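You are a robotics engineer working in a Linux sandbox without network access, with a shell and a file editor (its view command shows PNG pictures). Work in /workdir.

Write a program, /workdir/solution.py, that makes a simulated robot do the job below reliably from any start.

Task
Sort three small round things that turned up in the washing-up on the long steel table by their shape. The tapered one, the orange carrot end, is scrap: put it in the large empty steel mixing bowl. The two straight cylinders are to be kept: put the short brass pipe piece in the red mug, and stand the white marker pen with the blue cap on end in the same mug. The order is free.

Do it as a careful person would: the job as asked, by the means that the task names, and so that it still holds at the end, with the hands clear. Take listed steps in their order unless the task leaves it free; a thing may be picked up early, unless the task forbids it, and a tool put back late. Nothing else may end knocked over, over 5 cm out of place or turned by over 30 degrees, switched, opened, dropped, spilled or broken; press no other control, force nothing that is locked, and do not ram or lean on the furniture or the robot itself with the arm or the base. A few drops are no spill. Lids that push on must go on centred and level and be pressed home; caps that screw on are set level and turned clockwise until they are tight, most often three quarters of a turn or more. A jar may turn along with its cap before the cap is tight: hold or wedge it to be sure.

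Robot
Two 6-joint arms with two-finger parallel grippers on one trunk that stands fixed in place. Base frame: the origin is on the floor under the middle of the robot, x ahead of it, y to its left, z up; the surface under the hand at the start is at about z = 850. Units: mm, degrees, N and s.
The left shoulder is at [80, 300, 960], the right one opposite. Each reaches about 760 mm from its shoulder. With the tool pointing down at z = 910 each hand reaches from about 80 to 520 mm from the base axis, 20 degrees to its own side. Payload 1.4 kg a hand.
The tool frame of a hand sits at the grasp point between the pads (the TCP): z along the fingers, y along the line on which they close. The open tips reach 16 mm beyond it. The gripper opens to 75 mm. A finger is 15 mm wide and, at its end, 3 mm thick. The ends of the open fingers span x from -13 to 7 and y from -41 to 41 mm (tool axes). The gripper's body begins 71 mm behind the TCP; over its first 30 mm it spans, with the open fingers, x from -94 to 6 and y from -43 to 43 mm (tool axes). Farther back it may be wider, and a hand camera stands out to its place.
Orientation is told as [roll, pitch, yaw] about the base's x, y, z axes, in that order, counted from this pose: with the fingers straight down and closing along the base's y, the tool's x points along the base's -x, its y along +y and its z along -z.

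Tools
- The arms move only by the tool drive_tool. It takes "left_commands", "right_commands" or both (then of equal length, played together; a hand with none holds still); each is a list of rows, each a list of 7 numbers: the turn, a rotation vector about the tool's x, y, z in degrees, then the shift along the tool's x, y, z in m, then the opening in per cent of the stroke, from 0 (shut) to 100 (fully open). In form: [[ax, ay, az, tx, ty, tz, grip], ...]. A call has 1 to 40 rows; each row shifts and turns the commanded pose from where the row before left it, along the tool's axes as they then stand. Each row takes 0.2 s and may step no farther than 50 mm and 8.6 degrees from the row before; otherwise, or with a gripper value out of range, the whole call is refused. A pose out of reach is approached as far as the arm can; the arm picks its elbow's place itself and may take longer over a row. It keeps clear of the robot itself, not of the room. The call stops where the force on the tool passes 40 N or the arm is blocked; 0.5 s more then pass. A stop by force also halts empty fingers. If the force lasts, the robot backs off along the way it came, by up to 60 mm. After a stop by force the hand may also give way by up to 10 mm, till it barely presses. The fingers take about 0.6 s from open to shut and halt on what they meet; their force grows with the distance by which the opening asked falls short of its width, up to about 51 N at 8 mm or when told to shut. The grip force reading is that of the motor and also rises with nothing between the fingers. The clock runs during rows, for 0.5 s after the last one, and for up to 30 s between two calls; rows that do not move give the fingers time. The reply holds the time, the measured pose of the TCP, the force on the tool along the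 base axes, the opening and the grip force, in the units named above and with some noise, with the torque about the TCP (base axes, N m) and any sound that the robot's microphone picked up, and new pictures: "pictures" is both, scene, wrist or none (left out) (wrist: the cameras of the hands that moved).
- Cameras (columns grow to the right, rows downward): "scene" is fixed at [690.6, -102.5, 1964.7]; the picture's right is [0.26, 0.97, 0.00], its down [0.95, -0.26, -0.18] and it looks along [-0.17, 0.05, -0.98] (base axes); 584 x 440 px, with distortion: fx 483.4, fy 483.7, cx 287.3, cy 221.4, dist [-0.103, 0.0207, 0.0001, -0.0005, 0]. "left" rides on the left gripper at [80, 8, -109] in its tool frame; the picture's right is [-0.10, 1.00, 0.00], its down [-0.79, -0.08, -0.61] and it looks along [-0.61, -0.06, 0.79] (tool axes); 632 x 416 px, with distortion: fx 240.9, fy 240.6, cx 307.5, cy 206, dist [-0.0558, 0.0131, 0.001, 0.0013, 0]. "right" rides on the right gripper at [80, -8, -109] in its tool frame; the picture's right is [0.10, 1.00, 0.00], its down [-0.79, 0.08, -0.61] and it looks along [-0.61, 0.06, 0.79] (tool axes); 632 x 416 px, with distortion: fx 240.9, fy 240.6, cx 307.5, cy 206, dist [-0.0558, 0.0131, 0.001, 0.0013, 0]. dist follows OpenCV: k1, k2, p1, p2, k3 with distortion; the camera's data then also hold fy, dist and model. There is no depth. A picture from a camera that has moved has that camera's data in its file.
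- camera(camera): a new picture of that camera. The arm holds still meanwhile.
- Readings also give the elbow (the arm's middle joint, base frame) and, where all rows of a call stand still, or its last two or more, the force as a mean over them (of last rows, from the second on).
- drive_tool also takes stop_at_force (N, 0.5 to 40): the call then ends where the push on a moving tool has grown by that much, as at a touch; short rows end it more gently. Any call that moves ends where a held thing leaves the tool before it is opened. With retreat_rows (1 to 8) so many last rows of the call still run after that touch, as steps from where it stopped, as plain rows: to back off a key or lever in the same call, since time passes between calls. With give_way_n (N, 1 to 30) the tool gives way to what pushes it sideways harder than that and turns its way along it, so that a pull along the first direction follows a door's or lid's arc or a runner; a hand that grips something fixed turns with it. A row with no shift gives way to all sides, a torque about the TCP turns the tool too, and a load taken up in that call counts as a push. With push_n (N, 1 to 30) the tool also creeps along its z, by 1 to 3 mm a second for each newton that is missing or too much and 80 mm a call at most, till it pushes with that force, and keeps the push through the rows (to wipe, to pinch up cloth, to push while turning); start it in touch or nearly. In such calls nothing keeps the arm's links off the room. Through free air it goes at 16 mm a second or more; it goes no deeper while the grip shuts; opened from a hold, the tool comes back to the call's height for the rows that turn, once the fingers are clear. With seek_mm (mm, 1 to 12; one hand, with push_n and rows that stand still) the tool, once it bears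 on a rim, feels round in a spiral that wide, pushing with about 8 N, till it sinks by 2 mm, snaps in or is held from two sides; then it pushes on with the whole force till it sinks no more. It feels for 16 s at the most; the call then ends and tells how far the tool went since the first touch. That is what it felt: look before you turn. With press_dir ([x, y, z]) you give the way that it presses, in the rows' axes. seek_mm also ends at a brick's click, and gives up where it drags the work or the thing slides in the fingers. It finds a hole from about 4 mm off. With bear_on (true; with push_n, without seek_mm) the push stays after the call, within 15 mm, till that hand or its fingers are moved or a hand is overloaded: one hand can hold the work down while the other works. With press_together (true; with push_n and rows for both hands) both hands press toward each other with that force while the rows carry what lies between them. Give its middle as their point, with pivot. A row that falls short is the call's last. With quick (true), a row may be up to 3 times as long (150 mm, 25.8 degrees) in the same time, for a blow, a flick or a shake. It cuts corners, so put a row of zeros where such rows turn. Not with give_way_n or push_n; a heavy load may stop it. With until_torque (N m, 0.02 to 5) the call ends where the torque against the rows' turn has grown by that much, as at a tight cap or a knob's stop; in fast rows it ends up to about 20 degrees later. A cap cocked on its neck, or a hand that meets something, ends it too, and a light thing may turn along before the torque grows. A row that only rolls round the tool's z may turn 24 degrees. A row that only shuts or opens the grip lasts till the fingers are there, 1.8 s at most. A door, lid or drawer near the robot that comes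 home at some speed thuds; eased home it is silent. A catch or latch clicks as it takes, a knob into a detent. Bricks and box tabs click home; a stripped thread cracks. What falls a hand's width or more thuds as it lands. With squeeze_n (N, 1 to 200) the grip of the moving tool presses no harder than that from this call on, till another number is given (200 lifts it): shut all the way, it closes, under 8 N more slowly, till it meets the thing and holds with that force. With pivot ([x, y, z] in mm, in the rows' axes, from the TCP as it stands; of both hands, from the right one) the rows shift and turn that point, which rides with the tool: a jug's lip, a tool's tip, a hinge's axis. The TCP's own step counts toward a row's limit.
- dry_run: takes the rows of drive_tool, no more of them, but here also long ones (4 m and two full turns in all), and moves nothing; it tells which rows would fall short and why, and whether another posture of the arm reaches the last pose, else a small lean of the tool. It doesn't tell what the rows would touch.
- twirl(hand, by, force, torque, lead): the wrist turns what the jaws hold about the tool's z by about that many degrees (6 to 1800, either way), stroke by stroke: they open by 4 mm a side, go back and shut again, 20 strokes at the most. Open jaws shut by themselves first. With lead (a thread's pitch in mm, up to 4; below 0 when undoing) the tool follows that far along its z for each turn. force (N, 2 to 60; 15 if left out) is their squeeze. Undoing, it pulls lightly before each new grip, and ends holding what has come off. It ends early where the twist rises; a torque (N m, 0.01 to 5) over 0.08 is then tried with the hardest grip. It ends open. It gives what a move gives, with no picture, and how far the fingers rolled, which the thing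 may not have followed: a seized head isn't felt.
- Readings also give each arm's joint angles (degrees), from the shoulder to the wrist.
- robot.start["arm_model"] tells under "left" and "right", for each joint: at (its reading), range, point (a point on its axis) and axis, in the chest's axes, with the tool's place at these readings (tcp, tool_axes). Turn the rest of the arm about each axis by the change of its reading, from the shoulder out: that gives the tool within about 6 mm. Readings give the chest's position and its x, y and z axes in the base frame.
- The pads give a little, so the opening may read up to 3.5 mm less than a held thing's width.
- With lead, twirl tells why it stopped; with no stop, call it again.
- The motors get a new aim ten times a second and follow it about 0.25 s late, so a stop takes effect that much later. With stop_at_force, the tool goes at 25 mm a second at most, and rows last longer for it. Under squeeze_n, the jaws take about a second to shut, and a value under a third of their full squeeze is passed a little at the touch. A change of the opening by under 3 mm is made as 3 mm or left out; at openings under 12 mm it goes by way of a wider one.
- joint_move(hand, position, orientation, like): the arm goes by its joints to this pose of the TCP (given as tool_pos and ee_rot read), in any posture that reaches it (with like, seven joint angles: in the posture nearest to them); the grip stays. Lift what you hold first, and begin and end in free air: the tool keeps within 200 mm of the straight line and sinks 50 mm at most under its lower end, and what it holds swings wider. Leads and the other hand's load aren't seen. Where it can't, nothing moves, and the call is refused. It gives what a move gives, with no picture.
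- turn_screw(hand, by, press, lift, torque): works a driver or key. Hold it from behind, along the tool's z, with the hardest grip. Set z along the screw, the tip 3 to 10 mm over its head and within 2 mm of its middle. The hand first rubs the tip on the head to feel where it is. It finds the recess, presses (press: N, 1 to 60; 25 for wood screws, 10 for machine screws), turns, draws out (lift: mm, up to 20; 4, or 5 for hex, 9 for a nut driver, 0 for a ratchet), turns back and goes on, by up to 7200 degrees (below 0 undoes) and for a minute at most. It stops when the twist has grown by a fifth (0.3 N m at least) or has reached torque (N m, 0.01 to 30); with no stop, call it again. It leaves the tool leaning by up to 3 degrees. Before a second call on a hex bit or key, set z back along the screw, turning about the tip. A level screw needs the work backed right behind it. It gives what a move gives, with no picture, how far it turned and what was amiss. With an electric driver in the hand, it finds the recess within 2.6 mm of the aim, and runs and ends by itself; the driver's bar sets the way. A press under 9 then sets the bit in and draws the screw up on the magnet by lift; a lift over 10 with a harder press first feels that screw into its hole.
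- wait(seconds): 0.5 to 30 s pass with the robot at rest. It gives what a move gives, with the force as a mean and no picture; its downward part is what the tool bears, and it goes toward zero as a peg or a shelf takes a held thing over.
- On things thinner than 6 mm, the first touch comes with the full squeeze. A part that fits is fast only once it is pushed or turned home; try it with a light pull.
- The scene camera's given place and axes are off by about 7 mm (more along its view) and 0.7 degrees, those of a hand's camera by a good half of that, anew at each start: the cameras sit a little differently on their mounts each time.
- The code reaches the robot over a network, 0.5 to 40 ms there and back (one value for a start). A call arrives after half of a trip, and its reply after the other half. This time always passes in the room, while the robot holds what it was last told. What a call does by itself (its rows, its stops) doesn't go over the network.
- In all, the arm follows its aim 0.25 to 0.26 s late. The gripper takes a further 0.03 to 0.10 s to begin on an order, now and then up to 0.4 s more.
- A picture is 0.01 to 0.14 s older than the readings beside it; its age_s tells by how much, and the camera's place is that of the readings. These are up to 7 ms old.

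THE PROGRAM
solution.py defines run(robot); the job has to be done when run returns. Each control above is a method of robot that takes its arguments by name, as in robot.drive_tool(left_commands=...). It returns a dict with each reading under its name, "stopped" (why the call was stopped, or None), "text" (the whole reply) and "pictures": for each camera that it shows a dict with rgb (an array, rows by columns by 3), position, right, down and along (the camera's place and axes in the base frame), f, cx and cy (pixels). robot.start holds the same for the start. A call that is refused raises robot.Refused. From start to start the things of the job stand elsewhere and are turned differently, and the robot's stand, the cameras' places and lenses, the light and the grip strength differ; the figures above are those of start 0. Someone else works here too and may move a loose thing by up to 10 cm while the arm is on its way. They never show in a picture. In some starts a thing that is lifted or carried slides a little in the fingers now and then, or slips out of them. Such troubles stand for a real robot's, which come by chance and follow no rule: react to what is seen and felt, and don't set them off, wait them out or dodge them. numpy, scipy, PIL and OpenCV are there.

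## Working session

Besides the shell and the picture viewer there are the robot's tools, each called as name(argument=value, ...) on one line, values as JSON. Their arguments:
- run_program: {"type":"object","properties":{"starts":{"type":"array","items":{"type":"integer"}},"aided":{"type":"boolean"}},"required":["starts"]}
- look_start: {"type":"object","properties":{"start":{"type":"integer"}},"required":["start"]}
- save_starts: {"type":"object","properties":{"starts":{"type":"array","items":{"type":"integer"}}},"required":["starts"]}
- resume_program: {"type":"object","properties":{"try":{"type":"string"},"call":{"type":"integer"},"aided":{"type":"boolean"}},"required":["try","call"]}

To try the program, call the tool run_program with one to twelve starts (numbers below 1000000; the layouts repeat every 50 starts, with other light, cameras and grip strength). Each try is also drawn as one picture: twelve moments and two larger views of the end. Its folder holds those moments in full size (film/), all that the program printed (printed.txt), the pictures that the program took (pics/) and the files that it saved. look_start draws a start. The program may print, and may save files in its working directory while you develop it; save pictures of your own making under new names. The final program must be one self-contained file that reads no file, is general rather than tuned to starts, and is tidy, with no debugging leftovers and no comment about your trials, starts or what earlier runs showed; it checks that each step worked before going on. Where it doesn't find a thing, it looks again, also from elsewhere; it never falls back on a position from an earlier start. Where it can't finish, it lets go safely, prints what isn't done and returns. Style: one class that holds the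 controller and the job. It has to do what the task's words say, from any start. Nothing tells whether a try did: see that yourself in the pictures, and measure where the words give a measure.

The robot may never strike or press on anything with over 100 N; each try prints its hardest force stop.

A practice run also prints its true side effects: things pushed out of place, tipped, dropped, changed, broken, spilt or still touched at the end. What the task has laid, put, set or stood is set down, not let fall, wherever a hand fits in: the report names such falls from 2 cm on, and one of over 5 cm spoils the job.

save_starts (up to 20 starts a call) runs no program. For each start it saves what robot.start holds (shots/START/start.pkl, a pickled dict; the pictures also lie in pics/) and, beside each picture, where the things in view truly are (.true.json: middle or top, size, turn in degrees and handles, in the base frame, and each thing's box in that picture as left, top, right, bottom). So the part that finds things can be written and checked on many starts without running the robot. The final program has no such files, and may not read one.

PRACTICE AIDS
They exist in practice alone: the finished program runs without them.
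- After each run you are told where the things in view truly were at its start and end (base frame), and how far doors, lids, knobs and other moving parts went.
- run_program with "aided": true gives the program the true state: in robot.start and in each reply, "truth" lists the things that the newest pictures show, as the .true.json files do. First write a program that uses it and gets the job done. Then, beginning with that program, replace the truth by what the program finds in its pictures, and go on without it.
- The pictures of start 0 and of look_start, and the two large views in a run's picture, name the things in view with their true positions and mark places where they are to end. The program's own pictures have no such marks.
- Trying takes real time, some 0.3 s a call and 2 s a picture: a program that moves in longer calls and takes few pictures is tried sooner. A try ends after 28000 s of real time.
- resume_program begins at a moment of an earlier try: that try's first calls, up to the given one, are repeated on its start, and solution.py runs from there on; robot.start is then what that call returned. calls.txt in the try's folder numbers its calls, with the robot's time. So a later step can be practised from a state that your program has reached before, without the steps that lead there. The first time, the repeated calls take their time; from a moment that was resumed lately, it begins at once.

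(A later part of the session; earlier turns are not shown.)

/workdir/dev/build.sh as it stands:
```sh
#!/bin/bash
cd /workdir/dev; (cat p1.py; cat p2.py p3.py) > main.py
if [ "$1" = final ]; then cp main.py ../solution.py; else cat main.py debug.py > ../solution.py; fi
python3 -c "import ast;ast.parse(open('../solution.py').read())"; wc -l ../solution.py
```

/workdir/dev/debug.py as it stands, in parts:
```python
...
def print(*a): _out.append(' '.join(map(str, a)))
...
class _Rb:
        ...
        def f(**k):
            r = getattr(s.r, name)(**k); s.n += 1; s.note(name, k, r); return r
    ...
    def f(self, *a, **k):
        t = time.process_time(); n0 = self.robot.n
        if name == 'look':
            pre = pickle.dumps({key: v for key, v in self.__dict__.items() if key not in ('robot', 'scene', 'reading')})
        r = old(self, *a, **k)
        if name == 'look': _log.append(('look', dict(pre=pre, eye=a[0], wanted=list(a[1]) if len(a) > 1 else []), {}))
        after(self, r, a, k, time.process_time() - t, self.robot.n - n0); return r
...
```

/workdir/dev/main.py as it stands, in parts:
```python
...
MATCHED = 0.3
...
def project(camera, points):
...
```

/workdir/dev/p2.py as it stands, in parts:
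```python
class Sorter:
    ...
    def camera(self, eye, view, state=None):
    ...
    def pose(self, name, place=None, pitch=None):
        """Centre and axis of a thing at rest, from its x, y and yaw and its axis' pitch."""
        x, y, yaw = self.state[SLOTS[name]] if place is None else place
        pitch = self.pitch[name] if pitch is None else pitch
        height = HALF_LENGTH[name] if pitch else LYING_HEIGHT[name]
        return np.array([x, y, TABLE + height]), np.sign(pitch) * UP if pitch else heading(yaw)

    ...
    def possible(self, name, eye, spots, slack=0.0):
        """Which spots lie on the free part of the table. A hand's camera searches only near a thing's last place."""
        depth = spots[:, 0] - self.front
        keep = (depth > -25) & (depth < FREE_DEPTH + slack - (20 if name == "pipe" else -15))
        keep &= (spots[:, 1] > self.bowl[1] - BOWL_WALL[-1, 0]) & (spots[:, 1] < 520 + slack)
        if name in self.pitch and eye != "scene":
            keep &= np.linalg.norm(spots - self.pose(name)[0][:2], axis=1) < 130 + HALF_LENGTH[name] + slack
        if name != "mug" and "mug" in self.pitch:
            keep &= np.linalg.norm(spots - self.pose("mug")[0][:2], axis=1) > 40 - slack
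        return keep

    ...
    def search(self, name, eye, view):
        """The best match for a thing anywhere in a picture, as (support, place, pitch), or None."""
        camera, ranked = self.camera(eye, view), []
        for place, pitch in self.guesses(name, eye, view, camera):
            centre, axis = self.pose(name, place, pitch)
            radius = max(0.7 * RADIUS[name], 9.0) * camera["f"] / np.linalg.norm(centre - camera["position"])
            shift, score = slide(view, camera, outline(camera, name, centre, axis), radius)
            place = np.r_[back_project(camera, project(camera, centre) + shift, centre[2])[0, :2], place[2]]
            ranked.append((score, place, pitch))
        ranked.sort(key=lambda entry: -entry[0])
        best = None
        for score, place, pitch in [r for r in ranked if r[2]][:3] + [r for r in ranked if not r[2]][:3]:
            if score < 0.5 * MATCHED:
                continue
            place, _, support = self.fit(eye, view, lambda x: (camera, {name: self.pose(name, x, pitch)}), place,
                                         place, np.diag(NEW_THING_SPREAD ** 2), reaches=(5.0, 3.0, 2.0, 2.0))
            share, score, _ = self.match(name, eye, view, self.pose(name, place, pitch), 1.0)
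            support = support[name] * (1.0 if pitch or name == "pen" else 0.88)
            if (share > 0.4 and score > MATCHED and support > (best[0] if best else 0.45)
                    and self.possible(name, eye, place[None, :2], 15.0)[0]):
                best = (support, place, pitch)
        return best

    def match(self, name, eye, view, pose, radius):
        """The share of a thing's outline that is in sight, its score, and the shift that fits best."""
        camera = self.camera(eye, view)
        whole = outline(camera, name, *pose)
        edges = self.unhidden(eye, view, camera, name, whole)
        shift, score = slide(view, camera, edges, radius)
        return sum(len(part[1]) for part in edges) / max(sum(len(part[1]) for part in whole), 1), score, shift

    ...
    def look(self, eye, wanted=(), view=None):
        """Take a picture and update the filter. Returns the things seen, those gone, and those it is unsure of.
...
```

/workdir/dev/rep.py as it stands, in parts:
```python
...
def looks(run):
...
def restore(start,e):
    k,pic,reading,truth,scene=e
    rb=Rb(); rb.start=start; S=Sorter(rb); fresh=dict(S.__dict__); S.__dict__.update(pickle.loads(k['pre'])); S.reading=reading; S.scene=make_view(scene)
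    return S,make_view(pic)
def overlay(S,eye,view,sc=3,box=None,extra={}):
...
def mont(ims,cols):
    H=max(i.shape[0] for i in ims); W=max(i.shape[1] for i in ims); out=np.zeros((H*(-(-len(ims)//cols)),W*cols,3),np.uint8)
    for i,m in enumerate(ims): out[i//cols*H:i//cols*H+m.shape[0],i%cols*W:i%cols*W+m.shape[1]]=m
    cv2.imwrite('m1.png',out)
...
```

View /workdir/dev/m1.png

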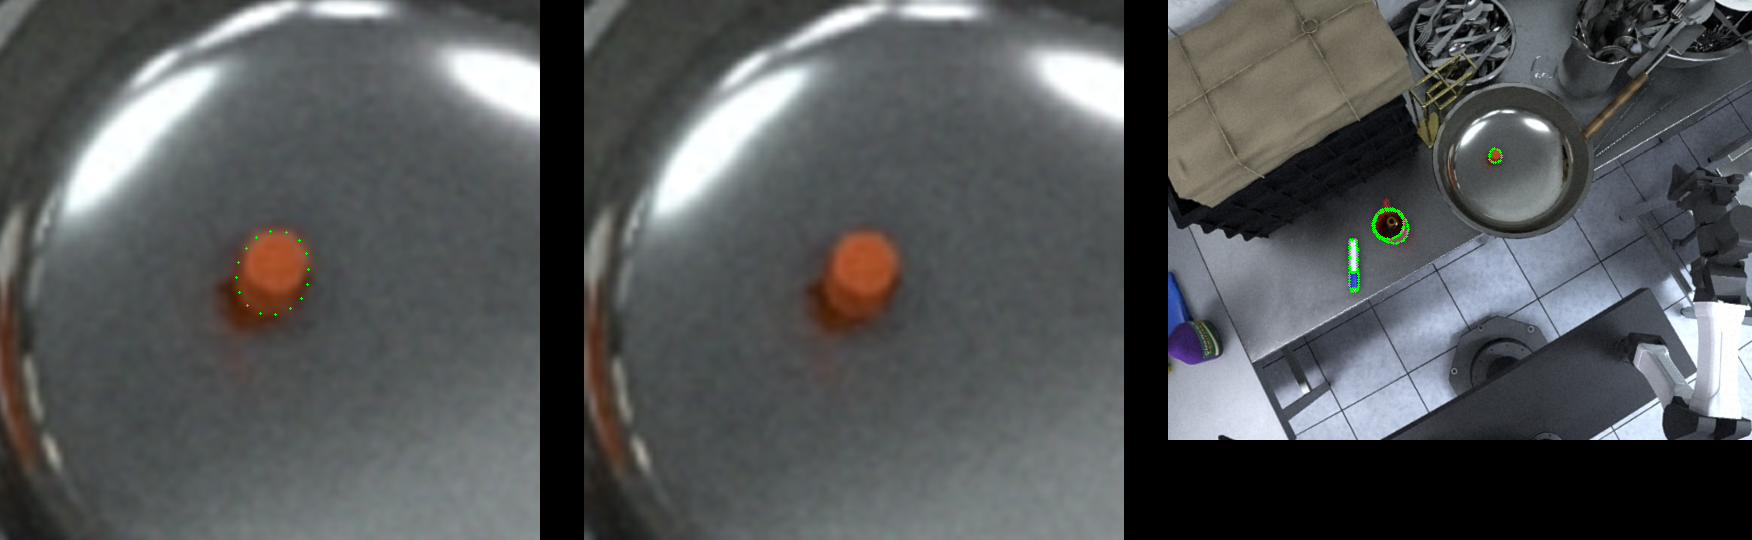

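```bash
cd /workdir/dev; cat > /tmp/r.py <<'E'
import sys; sys.argv=['x']
exec(open('rep.py').read().split("if __name__")[0])
start,E=looks('017_start2')
S,view=restore(start,E[126]); old=S.search; F={}
def spy(n,e,v):
    F[n]=old(n,e,v); return F[n]
S.search=spy; S.look('scene',E[126][0]['wanted'],view); f=F['carrot']; print(F, S.pose('mug'))
cam=S.camera('scene',view); u=project(cam,S.pose('carrot',f[1],f[2])[0]); 
print(S.match('carrot','scene',view,S.pose('carrot',f[1],f[2]),1.0))
a=overlay(S,'scene',view,8,(u[0]-30,u[1]-30,60,60),extra={'carrot':S.pose('carrot',f[1],f[2])})
raw=cv2.resize(view['rgb'].astype(np.uint8)[int(u[1])-30:int(u[1])+30,int(u[0])-30:int(u[0])+30,::-1],None,fx=8,fy=8,interpolation=cv2.INTER_CUBIC)
mont([a,raw],2)
E
python3 /tmp/r.py
```

```text
{'pen': (np.float64(0.9604794473188822), array([585.9, 196.3, 153.7]), 0), 'carrot': (np.float64(0.8390992666284243), array([647.9,  53.6,   0. ]), 90)} (array([616.7,  61.9, 896. ]), array([0., 0., 1.]))
(0.4375, np.float64(0.33729773134642677), array([-0.5, -0.5]))
```

View /workdir/dev/m1.png

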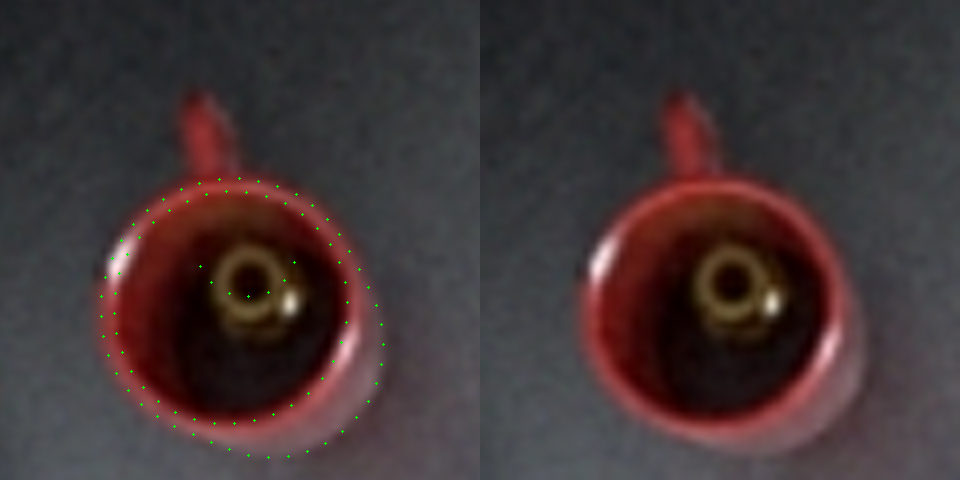

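```bash
cd /workdir/dev; sed -i 's/\[0\]\[:2\], axis=1) > 40 - slack/[0][:2], axis=1) > 40/' p2.py; ./build.sh; cat > tfp.py <<'E'
import sys,glob,os
part=int(sys.argv[1]); prefixes=sys.argv[2].split(',')
exec(open('rep.py').read().split("if __name__")[0])
N={'carrot':'carrot end','pipe':'brass nipple','mug':'mug','pen':'marker pen'}
runs=[f.split('/')[2] for f in sorted(glob.glob('../runs/*/log.pkl')) if f.split('/')[2][:3] in prefixes][part::2]
n=0
for run in runs:
    start,E=looks(run)
    for a,e in E.items():
        k,T=e[0],e[3]
        if e[1] is None or k['eye']!='scene': continue
        S,view=restore(start,e); n+=1
        tr={m:np.array(T[v]['centre'],float) for m,v in N.items() if v in T}
        old=S.possible
        for m in ('pipe','carrot','pen'):
            S.possible=lambda name,eye,spots,slack=0.: old(name,eye,spots,slack)&(np.linalg.norm(spots-tr[name][:2],axis=1)>(110 if name=='pen' else 45) if name in tr and tr[name][2]<868+4*(name!='pen') else True)
            f=S.search(m,'scene',view)
            if f: print(run,a,m,round(f[0],2),f[1],f[2],'true',tr.get(m),'mug',S.pose('mug')[0] if 'mug' in S.pitch else None,'held',S.held and S.held['name'],'bowl',S.bowl,flush=True)
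print('pictures',n)
E
(OMP_NUM_THREADS=1 python3 tfp.py 0 015,016,017,018,021 > a.txt 2>&1 & OMP_NUM_THREADS=1 python3 tfp.py 1 015,016,017,018,021 > b.txt 2>&1; wait); cat a.txt b.txt | cut -c1-190 | head -70
```

```text
1683 ../solution.py
021_start52 169 pipe 0.55 [ 583.5 -134.     0. ] 90 true [627.  56. 877.] mug [623.1  62.9 896. ] held None bowl [ 612. -276.]
021_start66 0 pipe 0.56 [487.3 506.8 269.5] 0 true [524. 104. 870.] mug [675.1  -7.5 896. ] held None bowl [ 604. -277.]
021_start66 21 pipe 0.54 [490.8 489.7   0. ] 90 true [524. 104. 870.] mug [675.6  -6.6 896. ] held None bowl [ 604. -277.]
021_start66 42 pipe 0.53 [494.  493.8   0. ] 90 true [524. 104. 870.] mug [678.5  -4.5 896. ] held None bowl [ 606. -275.]
021_start66 52 pipe 0.53 [494.3 493.1   0. ] 90 true [593.  41. 870.] mug [678.7  -4.6 896. ] held None bowl [ 606. -276.]
021_start66 78 pipe 0.54 [495.1 493.4   0. ] 90 true [602. 170. 864.] mug [679.7  -3.8 896. ] held None bowl [ 608. -275.]
021_start66 118 pipe 0.55 [494.5 493.2   0. ] 90 true [672.  -6. 871.] mug [680.1  -3.5 896. ] held None bowl [ 608. -276.]
021_start66 161 pipe 0.54 [494.5 492.3   0. ] 90 true [672.  -6. 871.] mug [679.7  -4.6 896. ] held None bowl [ 608. -276.]
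021_start66 190 pipe 0.54 [494.7 493.1   0. ] 90 true [672.  -6. 871.] mug [680.   -4.3 896. ] held None bowl [ 608. -276.]
021_start66 242 pipe 0.53 [494.4 493.2   0. ] 90 true [672.  -9. 871.] mug [681.5  -3.2 896. ] held None bowl [ 609. -276.]
pictures 157
017_start1 0 pipe 0.55 [ 446.9 -323.1    0. ] 90 true [489.  77. 870.] mug [576.7 142.1 896. ] held None bowl [ 558. -235.]
018_start61 64 carrot 0.52 [567.  -11.6   0. ] 90 true [523. -41. 867.] mug [613.6  28.3 896. ] held None bowl [ 551. -280.]
018_start61 139 carrot 0.64 [572.4  -8.2  29.9] 0 true [ 556. -273.  871.] mug [613.9  28.1 896. ] held None bowl [ 551. -278.]
018_start61 140 carrot 0.53 [570.8  -7.8   0. ] 90 true [ 556. -273.  871.] mug [613.9  28.1 896. ] held None bowl [ 552. -279.]
018_start61 164 carrot 0.52 [575.8 -10.6   0. ] 90 true [ 556. -273.  871.] mug [613.9  28.1 896. ] held None bowl [ 552. -279.]
pictures 162
```

```bash
cd /workdir/dev; cat > /tmp/e.py <<'E'
def sub(f,old,new):
    s=open(f).read(); assert s.count(old)==1,(f,old,s.count(old)); open(f,'w').write(s.replace(old,new))
sub('p2.py','''        best = None
        for score, place, pitch in''','''        best, least = None, 0.6 if eye == "scene" and name != "pen" else 0.45
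        for score, place, pitch in''')
sub('p2.py','''            if (share > 0.4 and score > MATCHED and support > (best[0] if best else 0.45)
                    and self.possible(name, eye, place[None, :2], 15.0)[0]):
                best = (support, place, pitch)
''','''            if share > 0.4 and score > MATCHED and support > least and self.possible(name, eye, place[None, :2], 15)[0]:
                best, least = (support, place, pitch), support
''')
E
python3 /tmp/e.py; ./build.sh; awk 'length>120{print FILENAME": "FNR": "length}' main.py
```

```text
1682 ../solution.py
```

resume_program(try="021_start50", call=69, aided=true)

```text
start 50: the program ran to its end; ended at 541 s after 159 calls; force stops 0; side effects: none; picture: runs/023_start50/film.png
truly, at the start (base frame, mm): carrot end middle [496.0, -54.0, 867.0], turned 44.0 degrees; large mixing bowl middle [558.0, -275.0, 908.0], turned -90.0 degrees; brass nipple middle [524.0, 16.0, 870.0], turned -145.0 degrees; mug middle [628.0, -21.0, 896.0], turned -164.0 degrees; marker pen middle [593.0, 231.0, 859.0], turned -76.0 degrees; stemmed glass middle [715.0, -455.0, 918.0], turned -90.0 degrees; brass stand middle [762.0, -195.0, 970.0], turned -82.0 degrees; teaspoon middle [815.0, -341.0, 971.0], turned -86.0 degrees; table spoon middle [820.0, -305.0, 1000.0], turned -110.0 degrees; long tongs middle [494.0, -627.0, 863.0], turned -77.0 degrees; serving spoon middle [687.0, -549.0, 1004.0], turned 99.0 degrees; table fork middle [820.0, -316.0, 986.0], turned -96.0 degrees; serving spoon middle [650.0, -572.0, 993.0], turned 136.0 degrees; tongs arm middle [543.0, -640.0, 860.0], turned to -0.0 degrees (shut 0.0, open 14.0); table fork middle [811.0, -352.0, 1004.0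], turned -68.0 degrees; table spoon middle [827.0, -348.0, 959.0], turned -65.0 degrees
truly, at the end (base frame, mm): carrot end middle [589.0, -301.0, 870.0], turned -131.0 degrees; large mixing bowl middle [558.0, -275.0, 908.0], turned -90.0 degrees; brass nipple middle [652.0, -15.0, 877.0], turned -119.0 degrees; mug middle [626.0, -23.0, 896.0], turned -165.0 degrees; marker pen middle [625.0, -25.0, 923.0], turned -180.0 degrees; griddle turner middle [573.0, -645.0, 996.0], turned -75.0 degrees; serving spoon middle [634.0, -607.0, 1000.0], turned 119.0 degrees; serving spoon middle [650.0, -572.0, 993.0], turned 136.0 degrees; serving spoon middle [658.0, -634.0, 997.0], turned 92.0 degrees; serving spoon middle [687.0, -549.0, 1004.0], turned 99.0 degrees; long tongs middle [494.0, -627.0, 863.0], turned -77.0 degrees; tongs arm middle [543.0, -640.0, 860.0], turned to -0.0 degrees (shut 0.0, open 14.0); serving spoon middle [699.0, -575.0, 983.0], turned 75.0 degrees; serving spoon middle [685.0, -657.0, 1000.0], turned -66.0 degrees; serving spoon middle [722.0, -644.0, 996.0], turned -10.0 degrees; tall steel pot middle [691.0, -599.0, 950.0], turned -90.0 degrees
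truly, parts that move: tongs arm turns from 0 (shut) to 14 (open) degrees: -0 at the start, -0 to -0 on the way, -0 at the end; sanitiser spray trigger turns from 0 (shut) to 20 (open) degrees: -0 at the start, -0 to -0 on the way, -0 at the end
[]
```

run_program(starts=[62,63,64,65,67,68,69,71,72,73,74,75], aided=true)

```text
start 62: the program ran to its end; ended at 371 s after 173 calls; force stops 0; side effects: none; picture: runs/024_start62/film.png
truly, at the start (base frame, mm): carrot end middle [475.0, 126.0, 867.0], turned -4.0 degrees; large mixing bowl middle [558.0, -225.0, 908.0], turned -90.0 degrees; brass nipple middle [530.0, 171.0, 870.0], turned 159.0 degrees; mug middle [622.0, 48.0, 896.0], turned -116.0 degrees; marker pen middle [502.0, 316.0, 859.0], turned 105.0 degrees; long tongs middle [494.0, -577.0, 863.0], turned -77.0 degrees; tongs arm middle [543.0, -590.0, 860.0], turned to -0.0 degrees (shut 0.0, open 14.0); griddle turner middle [573.0, -595.0, 996.0], turned -75.0 degrees; sanitiser spray middle [550.0, 670.0, 985.0], turned 0.0 degrees; serving spoon middle [650.0, -522.0, 993.0], turned 136.0 degrees; serving spoon middle [634.0, -557.0, 1000.0], turned 119.0 degrees; stemmed glass middle [715.0, -405.0, 918.0], turned -90.0 degrees; serving spoon middle [687.0, -499.0, 1004.0], turned 99.0 degrees; sanitiser spray trigger middle [513.0, 670.0, 1075.0], turned to -0.0 degrees (shut 0.0, open 20.0); tall steel pot middle [691.0, -549.0, 950.0], turned -90.0 degrees; serving spoon middle [658.0, -584.0, 997.0], turned 92.0 degrees
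truly, at the end (base frame, mm): carrot end middle [556.0, -231.0, 871.0], turned -10.0 degrees; large mixing bowl middle [558.0, -225.0, 908.0], turned -90.0 degrees; brass nipple middle [645.0, 60.0, 877.0], turned -149.0 degrees; mug middle [623.0, 47.0, 896.0], turned -115.0 degrees; marker pen middle [611.0, 60.0, 923.0], turned 159.0 degrees; sanitiser spray trigger middle [513.0, 670.0, 1075.0], turned to -0.0 degrees (shut 0.0, open 20.0); griddle turner middle [573.0, -595.0, 996.0], turned -75.0 degrees; serving spoon middle [634.0, -557.0, 1000.0], turned 119.0 degrees; serving spoon middle [650.0, -522.0, 993.0], turned 136.0 degrees; serving spoon middle [658.0, -584.0, 997.0], turned 92.0 degrees; long tongs middle [494.0, -577.0, 863.0], turned -77.0 degrees; sanitiser spray middle [550.0, 670.0, 985.0], turned 0.0 degrees; serving spoon middle [687.0, -499.0, 1004.0], turned 99.0 degrees; tongs arm middle [543.0, -590.0, 860.0], turned to -0.0 degrees (shut 0.0, open 14.0); serving spoon middle [685.0, -607.0, 1000.0], turned -66.0 degrees; serving spoon middle [699.0, -525.0, 983.0], turned 75.0 degrees
truly, parts that move: tongs arm turns from 0 (shut) to 14 (open) degrees: -0 at the start, -0 to -0 on the way, -0 at the end; sanitiser spray trigger turns from 0 (shut) to 20 (open) degrees: -0 at the start, -0 to -0 on the way, -0 at the end
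[]

start 63: the program ran to its end; ended at 532 s after 241 calls; force stops 0; side effects: none; picture: runs/024_start63/film.png
truly, at the start (base frame, mm): carrot end middle [478.0, 30.0, 867.0], turned 78.0 degrees; large mixing bowl middle [560.0, -225.0, 908.0], turned -90.0 degrees; brass nipple middle [489.0, 104.0, 870.0], turned 128.0 degrees; mug middle [616.0, 79.0, 896.0], turned 170.0 degrees; marker pen middle [585.0, 288.0, 859.0], turned 141.0 degrees; long tongs middle [494.0, -577.0, 863.0], turned -77.0 degrees; tongs arm middle [543.0, -590.0, 860.0], turned to -0.0 degrees (shut 0.0, open 14.0); griddle turner middle [573.0, -595.0, 996.0], turned -75.0 degrees; sanitiser spray middle [550.0, 670.0, 985.0], turned 0.0 degrees; serving spoon middle [650.0, -522.0, 993.0], turned 136.0 degrees; serving spoon middle [634.0, -557.0, 1000.0], turned 119.0 degrees; stemmed glass middle [715.0, -405.0, 918.0], turned -90.0 degrees; serving spoon middle [687.0, -499.0, 1004.0], turned 99.0 degrees; tall steel pot middle [691.0, -549.0, 950.0], turned -90.0 degrees
truly, at the end (base frame, mm): carrot end middle [561.0, -228.0, 871.0], turned 89.0 degrees; large mixing bowl middle [560.0, -225.0, 908.0], turned -90.0 degrees; brass nipple middle [645.0, 73.0, 877.0], turned -178.0 degrees; mug middle [616.0, 78.0, 896.0], turned 171.0 degrees; marker pen middle [643.0, 90.0, 922.0], turned -11.0 degrees; griddle turner middle [573.0, -595.0, 996.0], turned -75.0 degrees; serving spoon middle [634.0, -557.0, 1000.0], turned 119.0 degrees; serving spoon middle [650.0, -522.0, 993.0], turned 136.0 degrees; serving spoon middle [658.0, -584.0, 997.0], turned 92.0 degrees; long tongs middle [494.0, -577.0, 863.0], turned -77.0 degrees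; sanitiser spray middle [550.0, 670.0, 985.0], turned 0.0 degrees; serving spoon middle [687.0, -499.0, 1004.0], turned 99.0 degrees; tongs arm middle [543.0, -590.0, 860.0], turned to -0.0 degrees (shut 0.0, open 14.0); serving spoon middle [685.0, -607.0, 1000.0], turned -65.0 degrees; serving spoon middle [699.0, -525.0, 983.0], turned 75.0 degrees; serving spoon middle [722.0, -594.0, 996.0], turned -10.0 degrees
truly, parts that move: tongs arm turns from 0 (shut) to 14 (open) degrees: -0 at the start, -0 to -0 on the way, -0 at the end; sanitiser spray trigger turns from 0 (shut) to 20 (open) degrees: -0 at the start, -0 to -0 on the way, -0 at the end
['Setback: the left hand is held up', 'Setback: a move of the right arm ended early (stopped in row 1 (left hand): the held thing left the tool; the commanded pose is now the measured one)', 'Setback: a move of the left arm ended early (stopped in row 4 (left hand): the held thing left the tool; the commanded pose is now the measured one)']

start 64: the program ran to its end; ended at 418 s after 189 calls; force stops 0; side effects: none; picture: runs/024_start64/film.png
truly, at the start (base frame, mm): carrot end middle [548.0, -54.0, 867.0], turned 147.0 degrees; large mixing bowl middle [608.0, -275.0, 908.0], turned -90.0 degrees; brass nipple middle [579.0, 30.0, 870.0], turned -41.0 degrees; mug middle [677.0, 92.0, 896.0], turned -178.0 degrees; marker pen middle [591.0, 260.0, 859.0], turned -75.0 degrees; sanitiser spray middle [600.0, 620.0, 985.0], turned 0.0 degrees; long tongs middle [544.0, -627.0, 863.0], turned -77.0 degrees; tongs arm middle [593.0, -640.0, 860.0], turned to -0.0 degrees (shut 0.0, open 14.0)
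truly, at the end (base frame, mm): carrot end middle [647.0, -278.0, 870.0], turned 102.0 degrees; large mixing bowl middle [608.0, -275.0, 908.0], turned -90.0 degrees; brass nipple middle [707.0, 86.0, 877.0], turned -16.0 degrees; mug middle [678.0, 91.0, 896.0], turned -178.0 degrees; marker pen middle [680.0, 104.0, 924.0], turned -14.0 degrees; griddle turner middle [623.0, -645.0, 996.0], turned -75.0 degrees; sanitiser spray middle [600.0, 620.0, 985.0], turned 0.0 degrees; serving spoon middle [684.0, -607.0, 1000.0], turned 119.0 degrees; serving spoon middle [700.0, -572.0, 993.0], turned 136.0 degrees; long tongs middle [544.0, -627.0, 863.0], turned -77.0 degrees; serving spoon middle [708.0, -634.0, 997.0], turned 92.0 degrees; serving spoon middle [737.0, -549.0, 1004.0], turned 99.0 degrees; tongs arm middle [593.0, -640.0, 860.0], turned to -0.0 degrees (shut 0.0, open 14.0); serving spoon middle [749.0, -575.0, 983.0], turned 75.0 degrees; serving spoon middle [735.0, -657.0, 1000.0], turned -65.0 degrees; tall steel pot middle [741.0, -599.0, 950.0], turned -90.0 degrees
truly, parts that move: tongs arm turns from 0 (shut) to 14 (open) degrees: -0 at the start, -0 to -0 on the way, -0 at the end; sanitiser spray trigger turns from 0 (shut) to 20 (open) degrees: -0 at the start, -0 to -0 on the way, -0 at the end
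['Setback: the pipe has moved']

start 65: the program ran to its end; ended at 463 s after 214 calls; force stops 0; side effects: none; picture: runs/024_start65/film.png
truly, at the start (base frame, mm): carrot end middle [478.0, 26.0, 867.0], turned 141.0 degrees; large mixing bowl middle [558.0, -275.0, 908.0], turned -90.0 degrees; brass nipple middle [518.0, 96.0, 870.0], turned 125.0 degrees; mug middle [628.0, 68.0, 896.0], turned 108.0 degrees; marker pen middle [633.0, 277.0, 859.0], turned -88.0 degrees; stemmed glass middle [715.0, -455.0, 918.0], turned -90.0 degrees; brass stand middle [762.0, -195.0, 970.0], turned -82.0 degrees; long tongs middle [494.0, -627.0, 863.0], turned -77.0 degrees; teaspoon middle [815.0, -341.0, 971.0], turned -86.0 degrees; serving spoon middle [687.0, -549.0, 1004.0], turned 99.0 degrees; table spoon middle [820.0, -305.0, 1000.0], turned -110.0 degrees; table fork middle [820.0, -316.0, 986.0], turned -96.0 degrees; serving spoon middle [650.0, -572.0, 993.0], turned 136.0 degrees; table fork middle [811.0, -352.0, 1004.0], turned -68.0 degrees; griddle turner middle [573.0, -645.0, 996.0], turned -75.0 degrees; table spoon middle [827.0, -348.0, 959.0], turned -65.0 degrees
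truly, at the end (base frame, mm): carrot end middle [562.0, -281.0, 871.0], turned 105.0 degrees; large mixing bowl middle [558.0, -275.0, 908.0], turned -90.0 degrees; brass nipple middle [644.0, 47.0, 877.0], turned -175.0 degrees; mug middle [626.0, 68.0, 896.0], turned 110.0 degrees; marker pen middle [614.0, 59.0, 924.0], turned -169.0 degrees; griddle turner middle [573.0, -645.0, 996.0], turned -75.0 degrees; serving spoon middle [634.0, -607.0, 1000.0], turned 119.0 degrees; serving spoon middle [650.0, -572.0, 993.0], turned 136.0 degrees; serving spoon middle [658.0, -634.0, 997.0], turned 92.0 degrees; serving spoon middle [687.0, -549.0, 1004.0], turned 99.0 degrees; long tongs middle [494.0, -627.0, 863.0], turned -77.0 degrees; tongs arm middle [543.0, -640.0, 860.0], turned to -0.0 degrees (shut 0.0, open 14.0); serving spoon middle [699.0, -575.0, 983.0], turned 75.0 degrees; serving spoon middle [685.0, -657.0, 1000.0], turned -65.0 degrees; tall steel pot middle [691.0, -599.0, 950.0], turned -90.0 degrees; serving spoon middle [722.0, -644.0, 996.0], turned -10.0 degrees
truly, parts that move: tongs arm turns from 0 (shut) to 14 (open) degrees: -0 at the start, -0 to -0 on the way, -0 at the end; sanitiser spray trigger turns from 0 (shut) to 20 (open) degrees: -0 at the start, -0 to -0 on the way, -0 at the end
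[]

start 67: the program ran to its end; ended at 376 s after 176 calls; force stops 0; side effects: none; picture: runs/024_start67/film.png
truly, at the start (base frame, mm): carrot end middle [474.0, 2.0, 867.0], turned -95.0 degrees; large mixing bowl middle [558.0, -225.0, 908.0], turned -90.0 degrees; brass nipple middle [620.0, 175.0, 870.0], turned 44.0 degrees; mug middle [625.0, 59.0, 896.0], turned -7.0 degrees; marker pen middle [467.0, 198.0, 859.0], turned 108.0 degrees; long tongs middle [494.0, -577.0, 863.0], turned -77.0 degrees; tongs arm middle [543.0, -590.0, 860.0], turned to -0.0 degrees (shut 0.0, open 14.0); griddle turner middle [573.0, -595.0, 996.0], turned -75.0 degrees; sanitiser spray middle [550.0, 670.0, 985.0], turned 0.0 degrees; serving spoon middle [650.0, -522.0, 993.0], turned 136.0 degrees; serving spoon middle [634.0, -557.0, 1000.0], turned 119.0 degrees; stemmed glass middle [715.0, -405.0, 918.0], turned -90.0 degrees; sanitiser spray trigger middle [513.0, 670.0, 1075.0], turned to -0.0 degrees (shut 0.0, open 20.0); serving spoon middle [687.0, -499.0, 1004.0], turned 99.0 degrees; tall steel pot middle [691.0, -549.0, 950.0], turned -90.0 degrees; serving spoon middle [658.0, -584.0, 997.0], turned 92.0 degrees
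truly, at the end (base frame, mm): carrot end middle [608.0, -212.0, 871.0], turned -47.0 degrees; large mixing bowl middle [558.0, -225.0, 908.0], turned -90.0 degrees; brass nipple middle [615.0, 57.0, 877.0], turned 27.0 degrees; mug middle [624.0, 60.0, 896.0], turned -6.0 degrees; marker pen middle [610.0, 81.0, 923.0], turned -162.0 degrees; sanitiser spray trigger middle [513.0, 670.0, 1075.0], turned to -0.0 degrees (shut 0.0, open 20.0); griddle turner middle [573.0, -595.0, 996.0], turned -75.0 degrees; serving spoon middle [634.0, -557.0, 1000.0], turned 119.0 degrees; serving spoon middle [650.0, -522.0, 993.0], turned 136.0 degrees; serving spoon middle [658.0, -584.0, 997.0], turned 92.0 degrees; long tongs middle [494.0, -577.0, 863.0], turned -77.0 degrees; sanitiser spray middle [550.0, 670.0, 985.0], turned 0.0 degrees; serving spoon middle [687.0, -499.0, 1004.0], turned 99.0 degrees; tongs arm middle [543.0, -590.0, 860.0], turned to -0.0 degrees (shut 0.0, open 14.0); serving spoon middle [685.0, -607.0, 1000.0], turned -66.0 degrees; serving spoon middle [699.0, -525.0, 983.0], turned 75.0 degrees
truly, parts that move: tongs arm turns from 0 (shut) to 14 (open) degrees: -0 at the start, -0 to -0 on the way, -0 at the end; sanitiser spray trigger turns from 0 (shut) to 20 (open) degrees: -0 at the start, -0 to -0 on the way, -0 at the end
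[]

start 68: the program ran to its end; ended at 441 s after 210 calls; force stops 0; side effects: none; picture: runs/024_start68/film.png
truly, at the start (base frame, mm): carrot end middle [503.0, 22.0, 867.0], turned 125.0 degrees; large mixing bowl middle [558.0, -275.0, 908.0], turned -90.0 degrees; brass nipple middle [537.0, 85.0, 870.0], turned -102.0 degrees; mug middle [636.0, 48.0, 896.0], turned -91.0 degrees; marker pen middle [549.0, 155.0, 859.0], turned 156.0 degrees; stemmed glass middle [715.0, -455.0, 918.0], turned -90.0 degrees; brass stand middle [762.0, -195.0, 970.0], turned -82.0 degrees; long tongs middle [494.0, -627.0, 863.0], turned -77.0 degrees; teaspoon middle [815.0, -341.0, 971.0], turned -86.0 degrees; table spoon middle [820.0, -305.0, 1000.0], turned -110.0 degrees; serving spoon middle [687.0, -549.0, 1004.0], turned 99.0 degrees; table fork middle [820.0, -316.0, 986.0], turned -96.0 degrees; serving spoon middle [650.0, -572.0, 993.0], turned 136.0 degrees; table fork middle [811.0, -352.0, 1004.0], turned -68.0 degrees; table spoon middle [827.0, -348.0, 959.0], turned -65.0 degrees; sanitiser spray middle [550.0, 620.0, 985.0], turned 0.0 degrees
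truly, at the end (base frame, mm): carrot end middle [556.0, -275.0, 871.0], turned 77.0 degrees; large mixing bowl middle [558.0, -275.0, 908.0], turned -90.0 degrees; brass nipple middle [645.0, 66.0, 877.0], turned -47.0 degrees; mug middle [635.0, 48.0, 896.0], turned -91.0 degrees; marker pen middle [615.0, 65.0, 924.0], turned 157.0 degrees; griddle turner middle [573.0, -645.0, 996.0], turned -75.0 degrees; serving spoon middle [634.0, -607.0, 1000.0], turned 119.0 degrees; serving spoon middle [650.0, -572.0, 993.0], turned 136.0 degrees; serving spoon middle [658.0, -634.0, 997.0], turned 92.0 degrees; long tongs middle [494.0, -627.0, 863.0], turned -77.0 degrees; serving spoon middle [687.0, -549.0, 1004.0], turned 99.0 degrees; serving spoon middle [699.0, -575.0, 983.0], turned 75.0 degrees; serving spoon middle [685.0, -657.0, 1000.0], turned -66.0 degrees; serving spoon middle [722.0, -644.0, 996.0], turned -10.0 degrees; tall steel pot middle [691.0, -599.0, 950.0], turned -90.0 degrees; serving spoon middle [748.0, -578.0, 1000.0], turned -26.0 degrees
truly, parts that move: sanitiser spray trigger turns from 0 (shut) to 20 (open) degrees: -0 at the start, -0 to -0 on the way, -0 at the end
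[]

start 69: the program ran to its end; ended at 420 s after 194 calls; force stops 0; side effects: none; picture: runs/024_start69/film.png
truly, at the start (base frame, mm): carrot end middle [533.0, -5.0, 867.0], turned -110.0 degrees; large mixing bowl middle [558.0, -225.0, 908.0], turned -90.0 degrees; brass nipple middle [541.0, 67.0, 870.0], turned -73.0 degrees; mug middle [536.0, 140.0, 896.0], turned 179.0 degrees; marker pen middle [591.0, 265.0, 859.0], turned 139.0 degrees; long tongs middle [494.0, -577.0, 863.0], turned -77.0 degrees; tongs arm middle [543.0, -590.0, 860.0], turned to -0.0 degrees (shut 0.0, open 14.0); griddle turner middle [573.0, -595.0, 996.0], turned -75.0 degrees; serving spoon middle [650.0, -522.0, 993.0], turned 136.0 degrees; sanitiser spray middle [550.0, 670.0, 985.0], turned 0.0 degrees; serving spoon middle [634.0, -557.0, 1000.0], turned 119.0 degrees; stemmed glass middle [715.0, -405.0, 918.0], turned -90.0 degrees; serving spoon middle [687.0, -499.0, 1004.0], turned 99.0 degrees; tall steel pot middle [691.0, -549.0, 950.0], turned -90.0 degrees; serving spoon middle [658.0, -584.0, 997.0], turned 92.0 degrees
truly, at the end (base frame, mm): carrot end middle [609.0, -198.0, 871.0], turned -85.0 degrees; large mixing bowl middle [558.0, -224.0, 908.0], turned -91.0 degrees; brass nipple middle [552.0, 140.0, 877.0], turned -83.0 degrees; mug middle [538.0, 141.0, 896.0], turned -180.0 degrees; marker pen middle [578.0, 138.0, 924.0], turned 73.0 degrees; griddle turner middle [573.0, -595.0, 996.0], turned -75.0 degrees; serving spoon middle [634.0, -557.0, 1000.0], turned 119.0 degrees; serving spoon middle [650.0, -522.0, 993.0], turned 136.0 degrees; serving spoon middle [658.0, -584.0, 997.0], turned 92.0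 degrees; long tongs middle [494.0, -577.0, 863.0], turned -77.0 degrees; sanitiser spray middle [550.0, 670.0, 985.0], turned 0.0 degrees; serving spoon middle [687.0, -499.0, 1004.0], turned 99.0 degrees; tongs arm middle [543.0, -590.0, 860.0], turned to -0.0 degrees (shut 0.0, open 14.0); serving spoon middle [685.0, -607.0, 1000.0], turned -65.0 degrees; serving spoon middle [699.0, -525.0, 983.0], turned 75.0 degrees; serving spoon middle [722.0, -594.0, 996.0], turned -10.0 degrees
truly, parts that move: tongs arm turns from 0 (shut) to 14 (open) degrees: -0 at the start, -0 to -0 on the way, -0 at the end; sanitiser spray trigger turns from 0 (shut) to 20 (open) degrees: -0 at the start, -0 to -0 on the way, -0 at the end
[]

start 71: the program ran to its end; ended at 377 s after 176 calls; force stops 0; side effects: none; picture: runs/024_start71/film.png
truly, at the start (base frame, mm): carrot end middle [499.0, -69.0, 867.0], turned -70.0 degrees; large mixing bowl middle [558.0, -325.0, 908.0], turned -90.0 degrees; brass nipple middle [540.0, 47.0, 870.0], turned 25.0 degrees; mug middle [627.0, -50.0, 896.0], turned -173.0 degrees; marker pen middle [598.0, 169.0, 859.0], turned 94.0 degrees; brass stand middle [762.0, -245.0, 970.0], turned -82.0 degrees; stemmed glass middle [715.0, -505.0, 918.0], turned -90.0 degrees; sanitiser spray middle [550.0, 570.0, 985.0], turned 0.0 degrees; table spoon middle [820.0, -355.0, 1000.0], turned -110.0 degrees; table fork middle [820.0, -366.0, 986.0], turned -96.0 degrees; teaspoon middle [815.0, -391.0, 971.0], turned -86.0 degrees; table fork middle [811.0, -402.0, 1004.0], turned -68.0 degrees; table spoon middle [827.0, -398.0, 959.0], turned -65.0 degrees; serving spoon middle [687.0, -599.0, 1004.0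], turned 99.0 degrees; teaspoon middle [829.0, -411.0, 990.0], turned -63.0 degrees; teaspoon middle [847.0, -378.0, 1005.0], turned 86.0 degrees
truly, at the end (base frame, mm): carrot end middle [556.0, -323.0, 871.0], turned -100.0 degrees; large mixing bowl middle [558.0, -325.0, 908.0], turned -90.0 degrees; brass nipple middle [659.0, -42.0, 877.0], turned 59.0 degrees; mug middle [627.0, -51.0, 896.0], turned -173.0 degrees; marker pen middle [630.0, -58.0, 924.0], turned -20.0 degrees; sanitiser spray middle [550.0, 570.0, 985.0], turned 0.0 degrees; griddle turner middle [573.0, -695.0, 996.0], turned -75.0 degrees; serving spoon middle [634.0, -657.0, 1000.0], turned 119.0 degrees; serving spoon middle [650.0, -622.0, 993.0], turned 136.0 degrees; serving spoon middle [687.0, -599.0, 1004.0], turned 99.0 degrees; serving spoon middle [658.0, -684.0, 997.0], turned 92.0 degrees; long tongs middle [494.0, -677.0, 863.0], turned -77.0 degrees; serving spoon middle [699.0, -625.0, 983.0], turned 75.0 degrees; tongs arm middle [543.0, -690.0, 860.0], turned to -0.0 degrees (shut 0.0, open 14.0); serving spoon middle [685.0, -707.0, 1000.0], turned -66.0 degrees; sponge middle [547.0, 752.0, 866.0]
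truly, parts that move: tongs arm turns from 0 (shut) to 14 (open) degrees: -0 at the start, -0 to -0 on the way, -0 at the end; sanitiser spray trigger turns from 0 (shut) to 20 (open) degrees: -0 at the start, -0 to -0 on the way, -0 at the end
[]

start 72: the program ran to its end; ended at 374 s after 189 calls; force stops 0; side effects: none; picture: runs/024_start72/film.png
truly, at the start (base frame, mm): carrot end middle [520.0, 83.0, 867.0], turned 91.0 degrees; large mixing bowl middle [608.0, -225.0, 908.0], turned -90.0 degrees; brass nipple middle [626.0, 140.0, 870.0], turned 153.0 degrees; mug middle [662.0, 46.0, 896.0], turned 179.0 degrees; marker pen middle [600.0, 300.0, 859.0], turned -73.0 degrees; long tongs middle [544.0, -577.0, 863.0], turned -77.0 degrees; tongs arm middle [593.0, -590.0, 860.0], turned to -0.0 degrees (shut 0.0, open 14.0); sanitiser spray middle [600.0, 670.0, 985.0], turned 0.0 degrees; griddle turner middle [623.0, -595.0, 996.0], turned -75.0 degrees
truly, at the end (base frame, mm): carrot end middle [662.0, -228.0, 871.0], turned 55.0 degrees; large mixing bowl middle [608.0, -225.0, 908.0], turned -90.0 degrees; brass nipple middle [696.0, 40.0, 877.0], turned -171.0 degrees; mug middle [664.0, 45.0, 896.0], turned -179.0 degrees; marker pen middle [662.0, 40.0, 924.0], turned 113.0 degrees; griddle turner middle [623.0, -595.0, 996.0], turned -75.0 degrees; sanitiser spray middle [600.0, 670.0, 985.0], turned 0.0 degrees; serving spoon middle [684.0, -557.0, 1000.0], turned 119.0 degrees; serving spoon middle [700.0, -522.0, 993.0], turned 136.0 degrees; long tongs middle [544.0, -577.0, 863.0], turned -77.0 degrees; serving spoon middle [708.0, -584.0, 997.0], turned 92.0 degrees; tongs arm middle [593.0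, -590.0, 860.0], turned to -0.0 degrees (shut 0.0, open 14.0); serving spoon middle [737.0, -499.0, 1004.0], turned 99.0 degrees; serving spoon middle [735.0, -607.0, 1000.0], turned -65.0 degrees; serving spoon middle [749.0, -525.0, 983.0], turned 75.0 degrees; table fork middle [617.0, -815.0, 970.0], turned 103.0 degrees
truly, parts that move: tongs arm turns from 0 (shut) to 14 (open) degrees: -0 at the start, -0 to -0 on the way, -0 at the end; sanitiser spray trigger turns from 0 (shut) to 20 (open) degrees: -0 at the start, -0 to -0 on the way, -0 at the end
[]

start 73: the program ran to its end; ended at 363 s after 171 calls; force stops 0; side effects: none; picture: runs/024_start73/film.png
truly, at the start (base frame, mm): carrot end middle [514.0, -44.0, 867.0], turned 64.0 degrees; large mixing bowl middle [558.0, -275.0, 908.0], turned -90.0 degrees; brass nipple middle [529.0, 19.0, 870.0], turned 110.0 degrees; mug middle [619.0, 16.0, 896.0], turned 65.0 degrees; marker pen middle [566.0, 196.0, 859.0], turned 152.0 degrees; stemmed glass middle [715.0, -455.0, 918.0], turned -90.0 degrees; brass stand middle [762.0, -195.0, 970.0], turned -82.0 degrees; long tongs middle [494.0, -627.0, 863.0], turned -77.0 degrees; teaspoon middle [815.0, -341.0, 971.0], turned -86.0 degrees; table spoon middle [820.0, -305.0, 1000.0], turned -110.0 degrees; serving spoon middle [687.0, -549.0, 1004.0], turned 99.0 degrees; table fork middle [820.0, -316.0, 986.0], turned -96.0 degrees; tongs arm middle [543.0, -640.0, 860.0], turned to -0.0 degrees (shut 0.0, open 14.0); serving spoon middle [650.0, -572.0, 993.0], turned 136.0 degrees; table fork middle [811.0, -352.0, 1004.0], turned -68.0 degrees; griddle turner middle [573.0, -645.0, 996.0], turned -75.0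 degrees
truly, at the end (base frame, mm): carrot end middle [602.0, -260.0, 871.0], turned 95.0 degrees; large mixing bowl middle [558.0, -275.0, 908.0], turned -90.0 degrees; brass nipple middle [622.0, 4.0, 877.0], turned 142.0 degrees; mug middle [617.0, 13.0, 896.0], turned 67.0 degrees; marker pen middle [593.0, -13.0, 924.0], turned -32.0 degrees; griddle turner middle [573.0, -645.0, 996.0], turned -75.0 degrees; serving spoon middle [634.0, -607.0, 1000.0], turned 119.0 degrees; serving spoon middle [650.0, -572.0, 993.0], turned 136.0 degrees; serving spoon middle [658.0, -634.0, 997.0], turned 92.0 degrees; serving spoon middle [687.0, -549.0, 1004.0], turned 99.0 degrees; long tongs middle [494.0, -627.0, 863.0], turned -77.0 degrees; tongs arm middle [543.0, -640.0, 860.0], turned to -0.0 degrees (shut 0.0, open 14.0); serving spoon middle [699.0, -575.0, 983.0], turned 75.0 degrees; serving spoon middle [685.0, -657.0, 1000.0], turned -66.0 degrees; serving spoon middle [722.0, -644.0, 996.0], turned -10.0 degrees; tall steel pot middle [691.0, -599.0, 950.0], turned -90.0 degrees
truly, parts that move: tongs arm turns from 0 (shut) to 14 (open) degrees: -0 at the start, -0 to -0 on the way, -0 at the end; sanitiser spray trigger turns from 0 (shut) to 20 (open) degrees: -0 at the start, -0 to -0 on the way, -0 at the end
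[]

start 74: the program ran to its end; ended at 368 s after 174 calls; force stops 0; side effects: none; picture: runs/024_start74/film.png
truly, at the start (base frame, mm): carrot end middle [488.0, -15.0, 867.0], turned 34.0 degrees; large mixing bowl middle [558.0, -275.0, 908.0], turned -90.0 degrees; brass nipple middle [511.0, 36.0, 870.0], turned 3.0 degrees; mug middle [616.0, 6.0, 896.0], turned -80.0 degrees; marker pen middle [604.0, 262.0, 859.0], turned -112.0 degrees; stemmed glass middle [715.0, -455.0, 918.0], turned -90.0 degrees; brass stand middle [762.0, -195.0, 970.0], turned -82.0 degrees; long tongs middle [494.0, -627.0, 863.0], turned -77.0 degrees; teaspoon middle [815.0, -341.0, 971.0], turned -86.0 degrees; serving spoon middle [687.0, -549.0, 1004.0], turned 99.0 degrees; table spoon middle [820.0, -305.0, 1000.0], turned -110.0 degrees; table fork middle [820.0, -316.0, 986.0], turned -96.0 degrees; tongs arm middle [543.0, -640.0, 860.0], turned to -0.0 degrees (shut 0.0, open 14.0); serving spoon middle [650.0, -572.0, 993.0], turned 136.0 degrees; table fork middle [811.0, -352.0, 1004.0], turned -68.0 degrees; griddle turner middle [573.0, -645.0, 996.0], turned -75.0 degrees
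truly, at the end (base frame, mm): carrot end middle [563.0, -277.0, 871.0], turned -26.0 degrees; large mixing bowl middle [558.0, -275.0, 908.0], turned -90.0 degrees; brass nipple middle [625.0, 18.0, 877.0], turned 39.0 degrees; mug middle [615.0, 6.0, 896.0], turned -80.0 degrees; marker pen middle [595.0, 29.0, 924.0], turned -45.0 degrees; griddle turner middle [573.0, -645.0, 996.0], turned -75.0 degrees; serving spoon middle [634.0, -607.0, 1000.0], turned 119.0 degrees; serving spoon middle [650.0, -572.0, 993.0], turned 136.0 degrees; sanitiser spray middle [550.0, 620.0, 985.0], turned 0.0 degrees; serving spoon middle [658.0, -634.0, 997.0], turned 92.0 degrees; long tongs middle [494.0, -627.0, 863.0], turned -77.0 degrees; serving spoon middle [687.0, -549.0, 1004.0], turned 99.0 degrees; tongs arm middle [543.0, -640.0, 860.0], turned to -0.0 degrees (shut 0.0, open 14.0); serving spoon middle [699.0, -575.0, 983.0], turned 75.0 degrees; serving spoon middle [685.0, -657.0, 1000.0], turned -66.0 degrees; tall steel pot middle [691.0, -599.0, 950.0], turned -90.0 degrees
truly, parts that move: tongs arm turns from 0 (shut) to 14 (open) degrees: -0 at the start, -0 to -0 on the way, -0 at the end; sanitiser spray trigger turns from 0 (shut) to 20 (open) degrees: -0 at the start, -0 to -0 on the way, -0 at the end
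[]

start 75: the program ran to its end; ended at 360 s after 173 calls; force stops 0; side effects: none; picture: runs/024_start75/film.png
truly, at the start (base frame, mm): carrot end middle [466.0, -1.0, 867.0], turned 106.0 degrees; large mixing bowl middle [558.0, -325.0, 908.0], turned -90.0 degrees; brass nipple middle [599.0, 84.0, 870.0], turned 104.0 degrees; mug middle [622.0, -44.0, 896.0], turned 176.0 degrees; marker pen middle [592.0, 169.0, 859.0], turned 31.0 degrees; brass stand middle [762.0, -245.0, 970.0], turned -82.0 degrees; stemmed glass middle [715.0, -505.0, 918.0], turned -90.0 degrees; sanitiser spray middle [550.0, 570.0, 985.0], turned 0.0 degrees; table spoon middle [820.0, -355.0, 1000.0], turned -110.0 degrees; table fork middle [820.0, -366.0, 986.0], turned -96.0 degrees; teaspoon middle [815.0, -391.0, 971.0], turned -86.0 degrees; table fork middle [811.0, -402.0, 1004.0], turned -68.0 degrees; table spoon middle [827.0, -398.0, 959.0], turned -65.0 degrees; serving spoon middle [687.0, -599.0, 1004.0], turned 99.0 degrees; teaspoon middle [829.0, -411.0, 990.0], turned -63.0 degrees; teaspoon middle [847.0, -378.0, 1005.0], turned 86.0 degrees
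truly, at the end (base frame, mm): carrot end middle [556.0, -326.0, 871.0], turned 87.0 degrees; large mixing bowl middle [558.0, -325.0, 908.0], turned -90.0 degrees; brass nipple middle [652.0, -39.0, 877.0], turned 96.0 degrees; mug middle [621.0, -45.0, 896.0], turned 177.0 degrees; marker pen middle [628.0, -61.0, 924.0], turned 114.0 degrees; sanitiser spray middle [550.0, 570.0, 985.0], turned 0.0 degrees; griddle turner middle [573.0, -695.0, 996.0], turned -75.0 degrees; serving spoon middle [634.0, -657.0, 1000.0], turned 119.0 degrees; serving spoon middle [650.0, -622.0, 993.0], turned 136.0 degrees; serving spoon middle [687.0, -599.0, 1004.0], turned 99.0 degrees; serving spoon middle [658.0, -684.0, 997.0], turned 92.0 degrees; long tongs middle [494.0, -677.0, 863.0], turned -77.0 degrees; serving spoon middle [699.0, -625.0, 983.0], turned 75.0 degrees; tongs arm middle [543.0, -690.0, 860.0], turned to -0.0 degrees (shut 0.0, open 14.0); serving spoon middle [685.0, -707.0, 1000.0], turned -66.0 degrees; sponge middle [547.0, 752.0, 866.0]
truly, parts that move: tongs arm turns from 0 (shut) to 14 (open) degrees: -0 at the start, -0 to -0 on the way, -0 at the end; sanitiser spray trigger turns from 0 (shut) to 20 (open) degrees: -0 at the start, -0 to -0 on the way, -0 at the end
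[]
```

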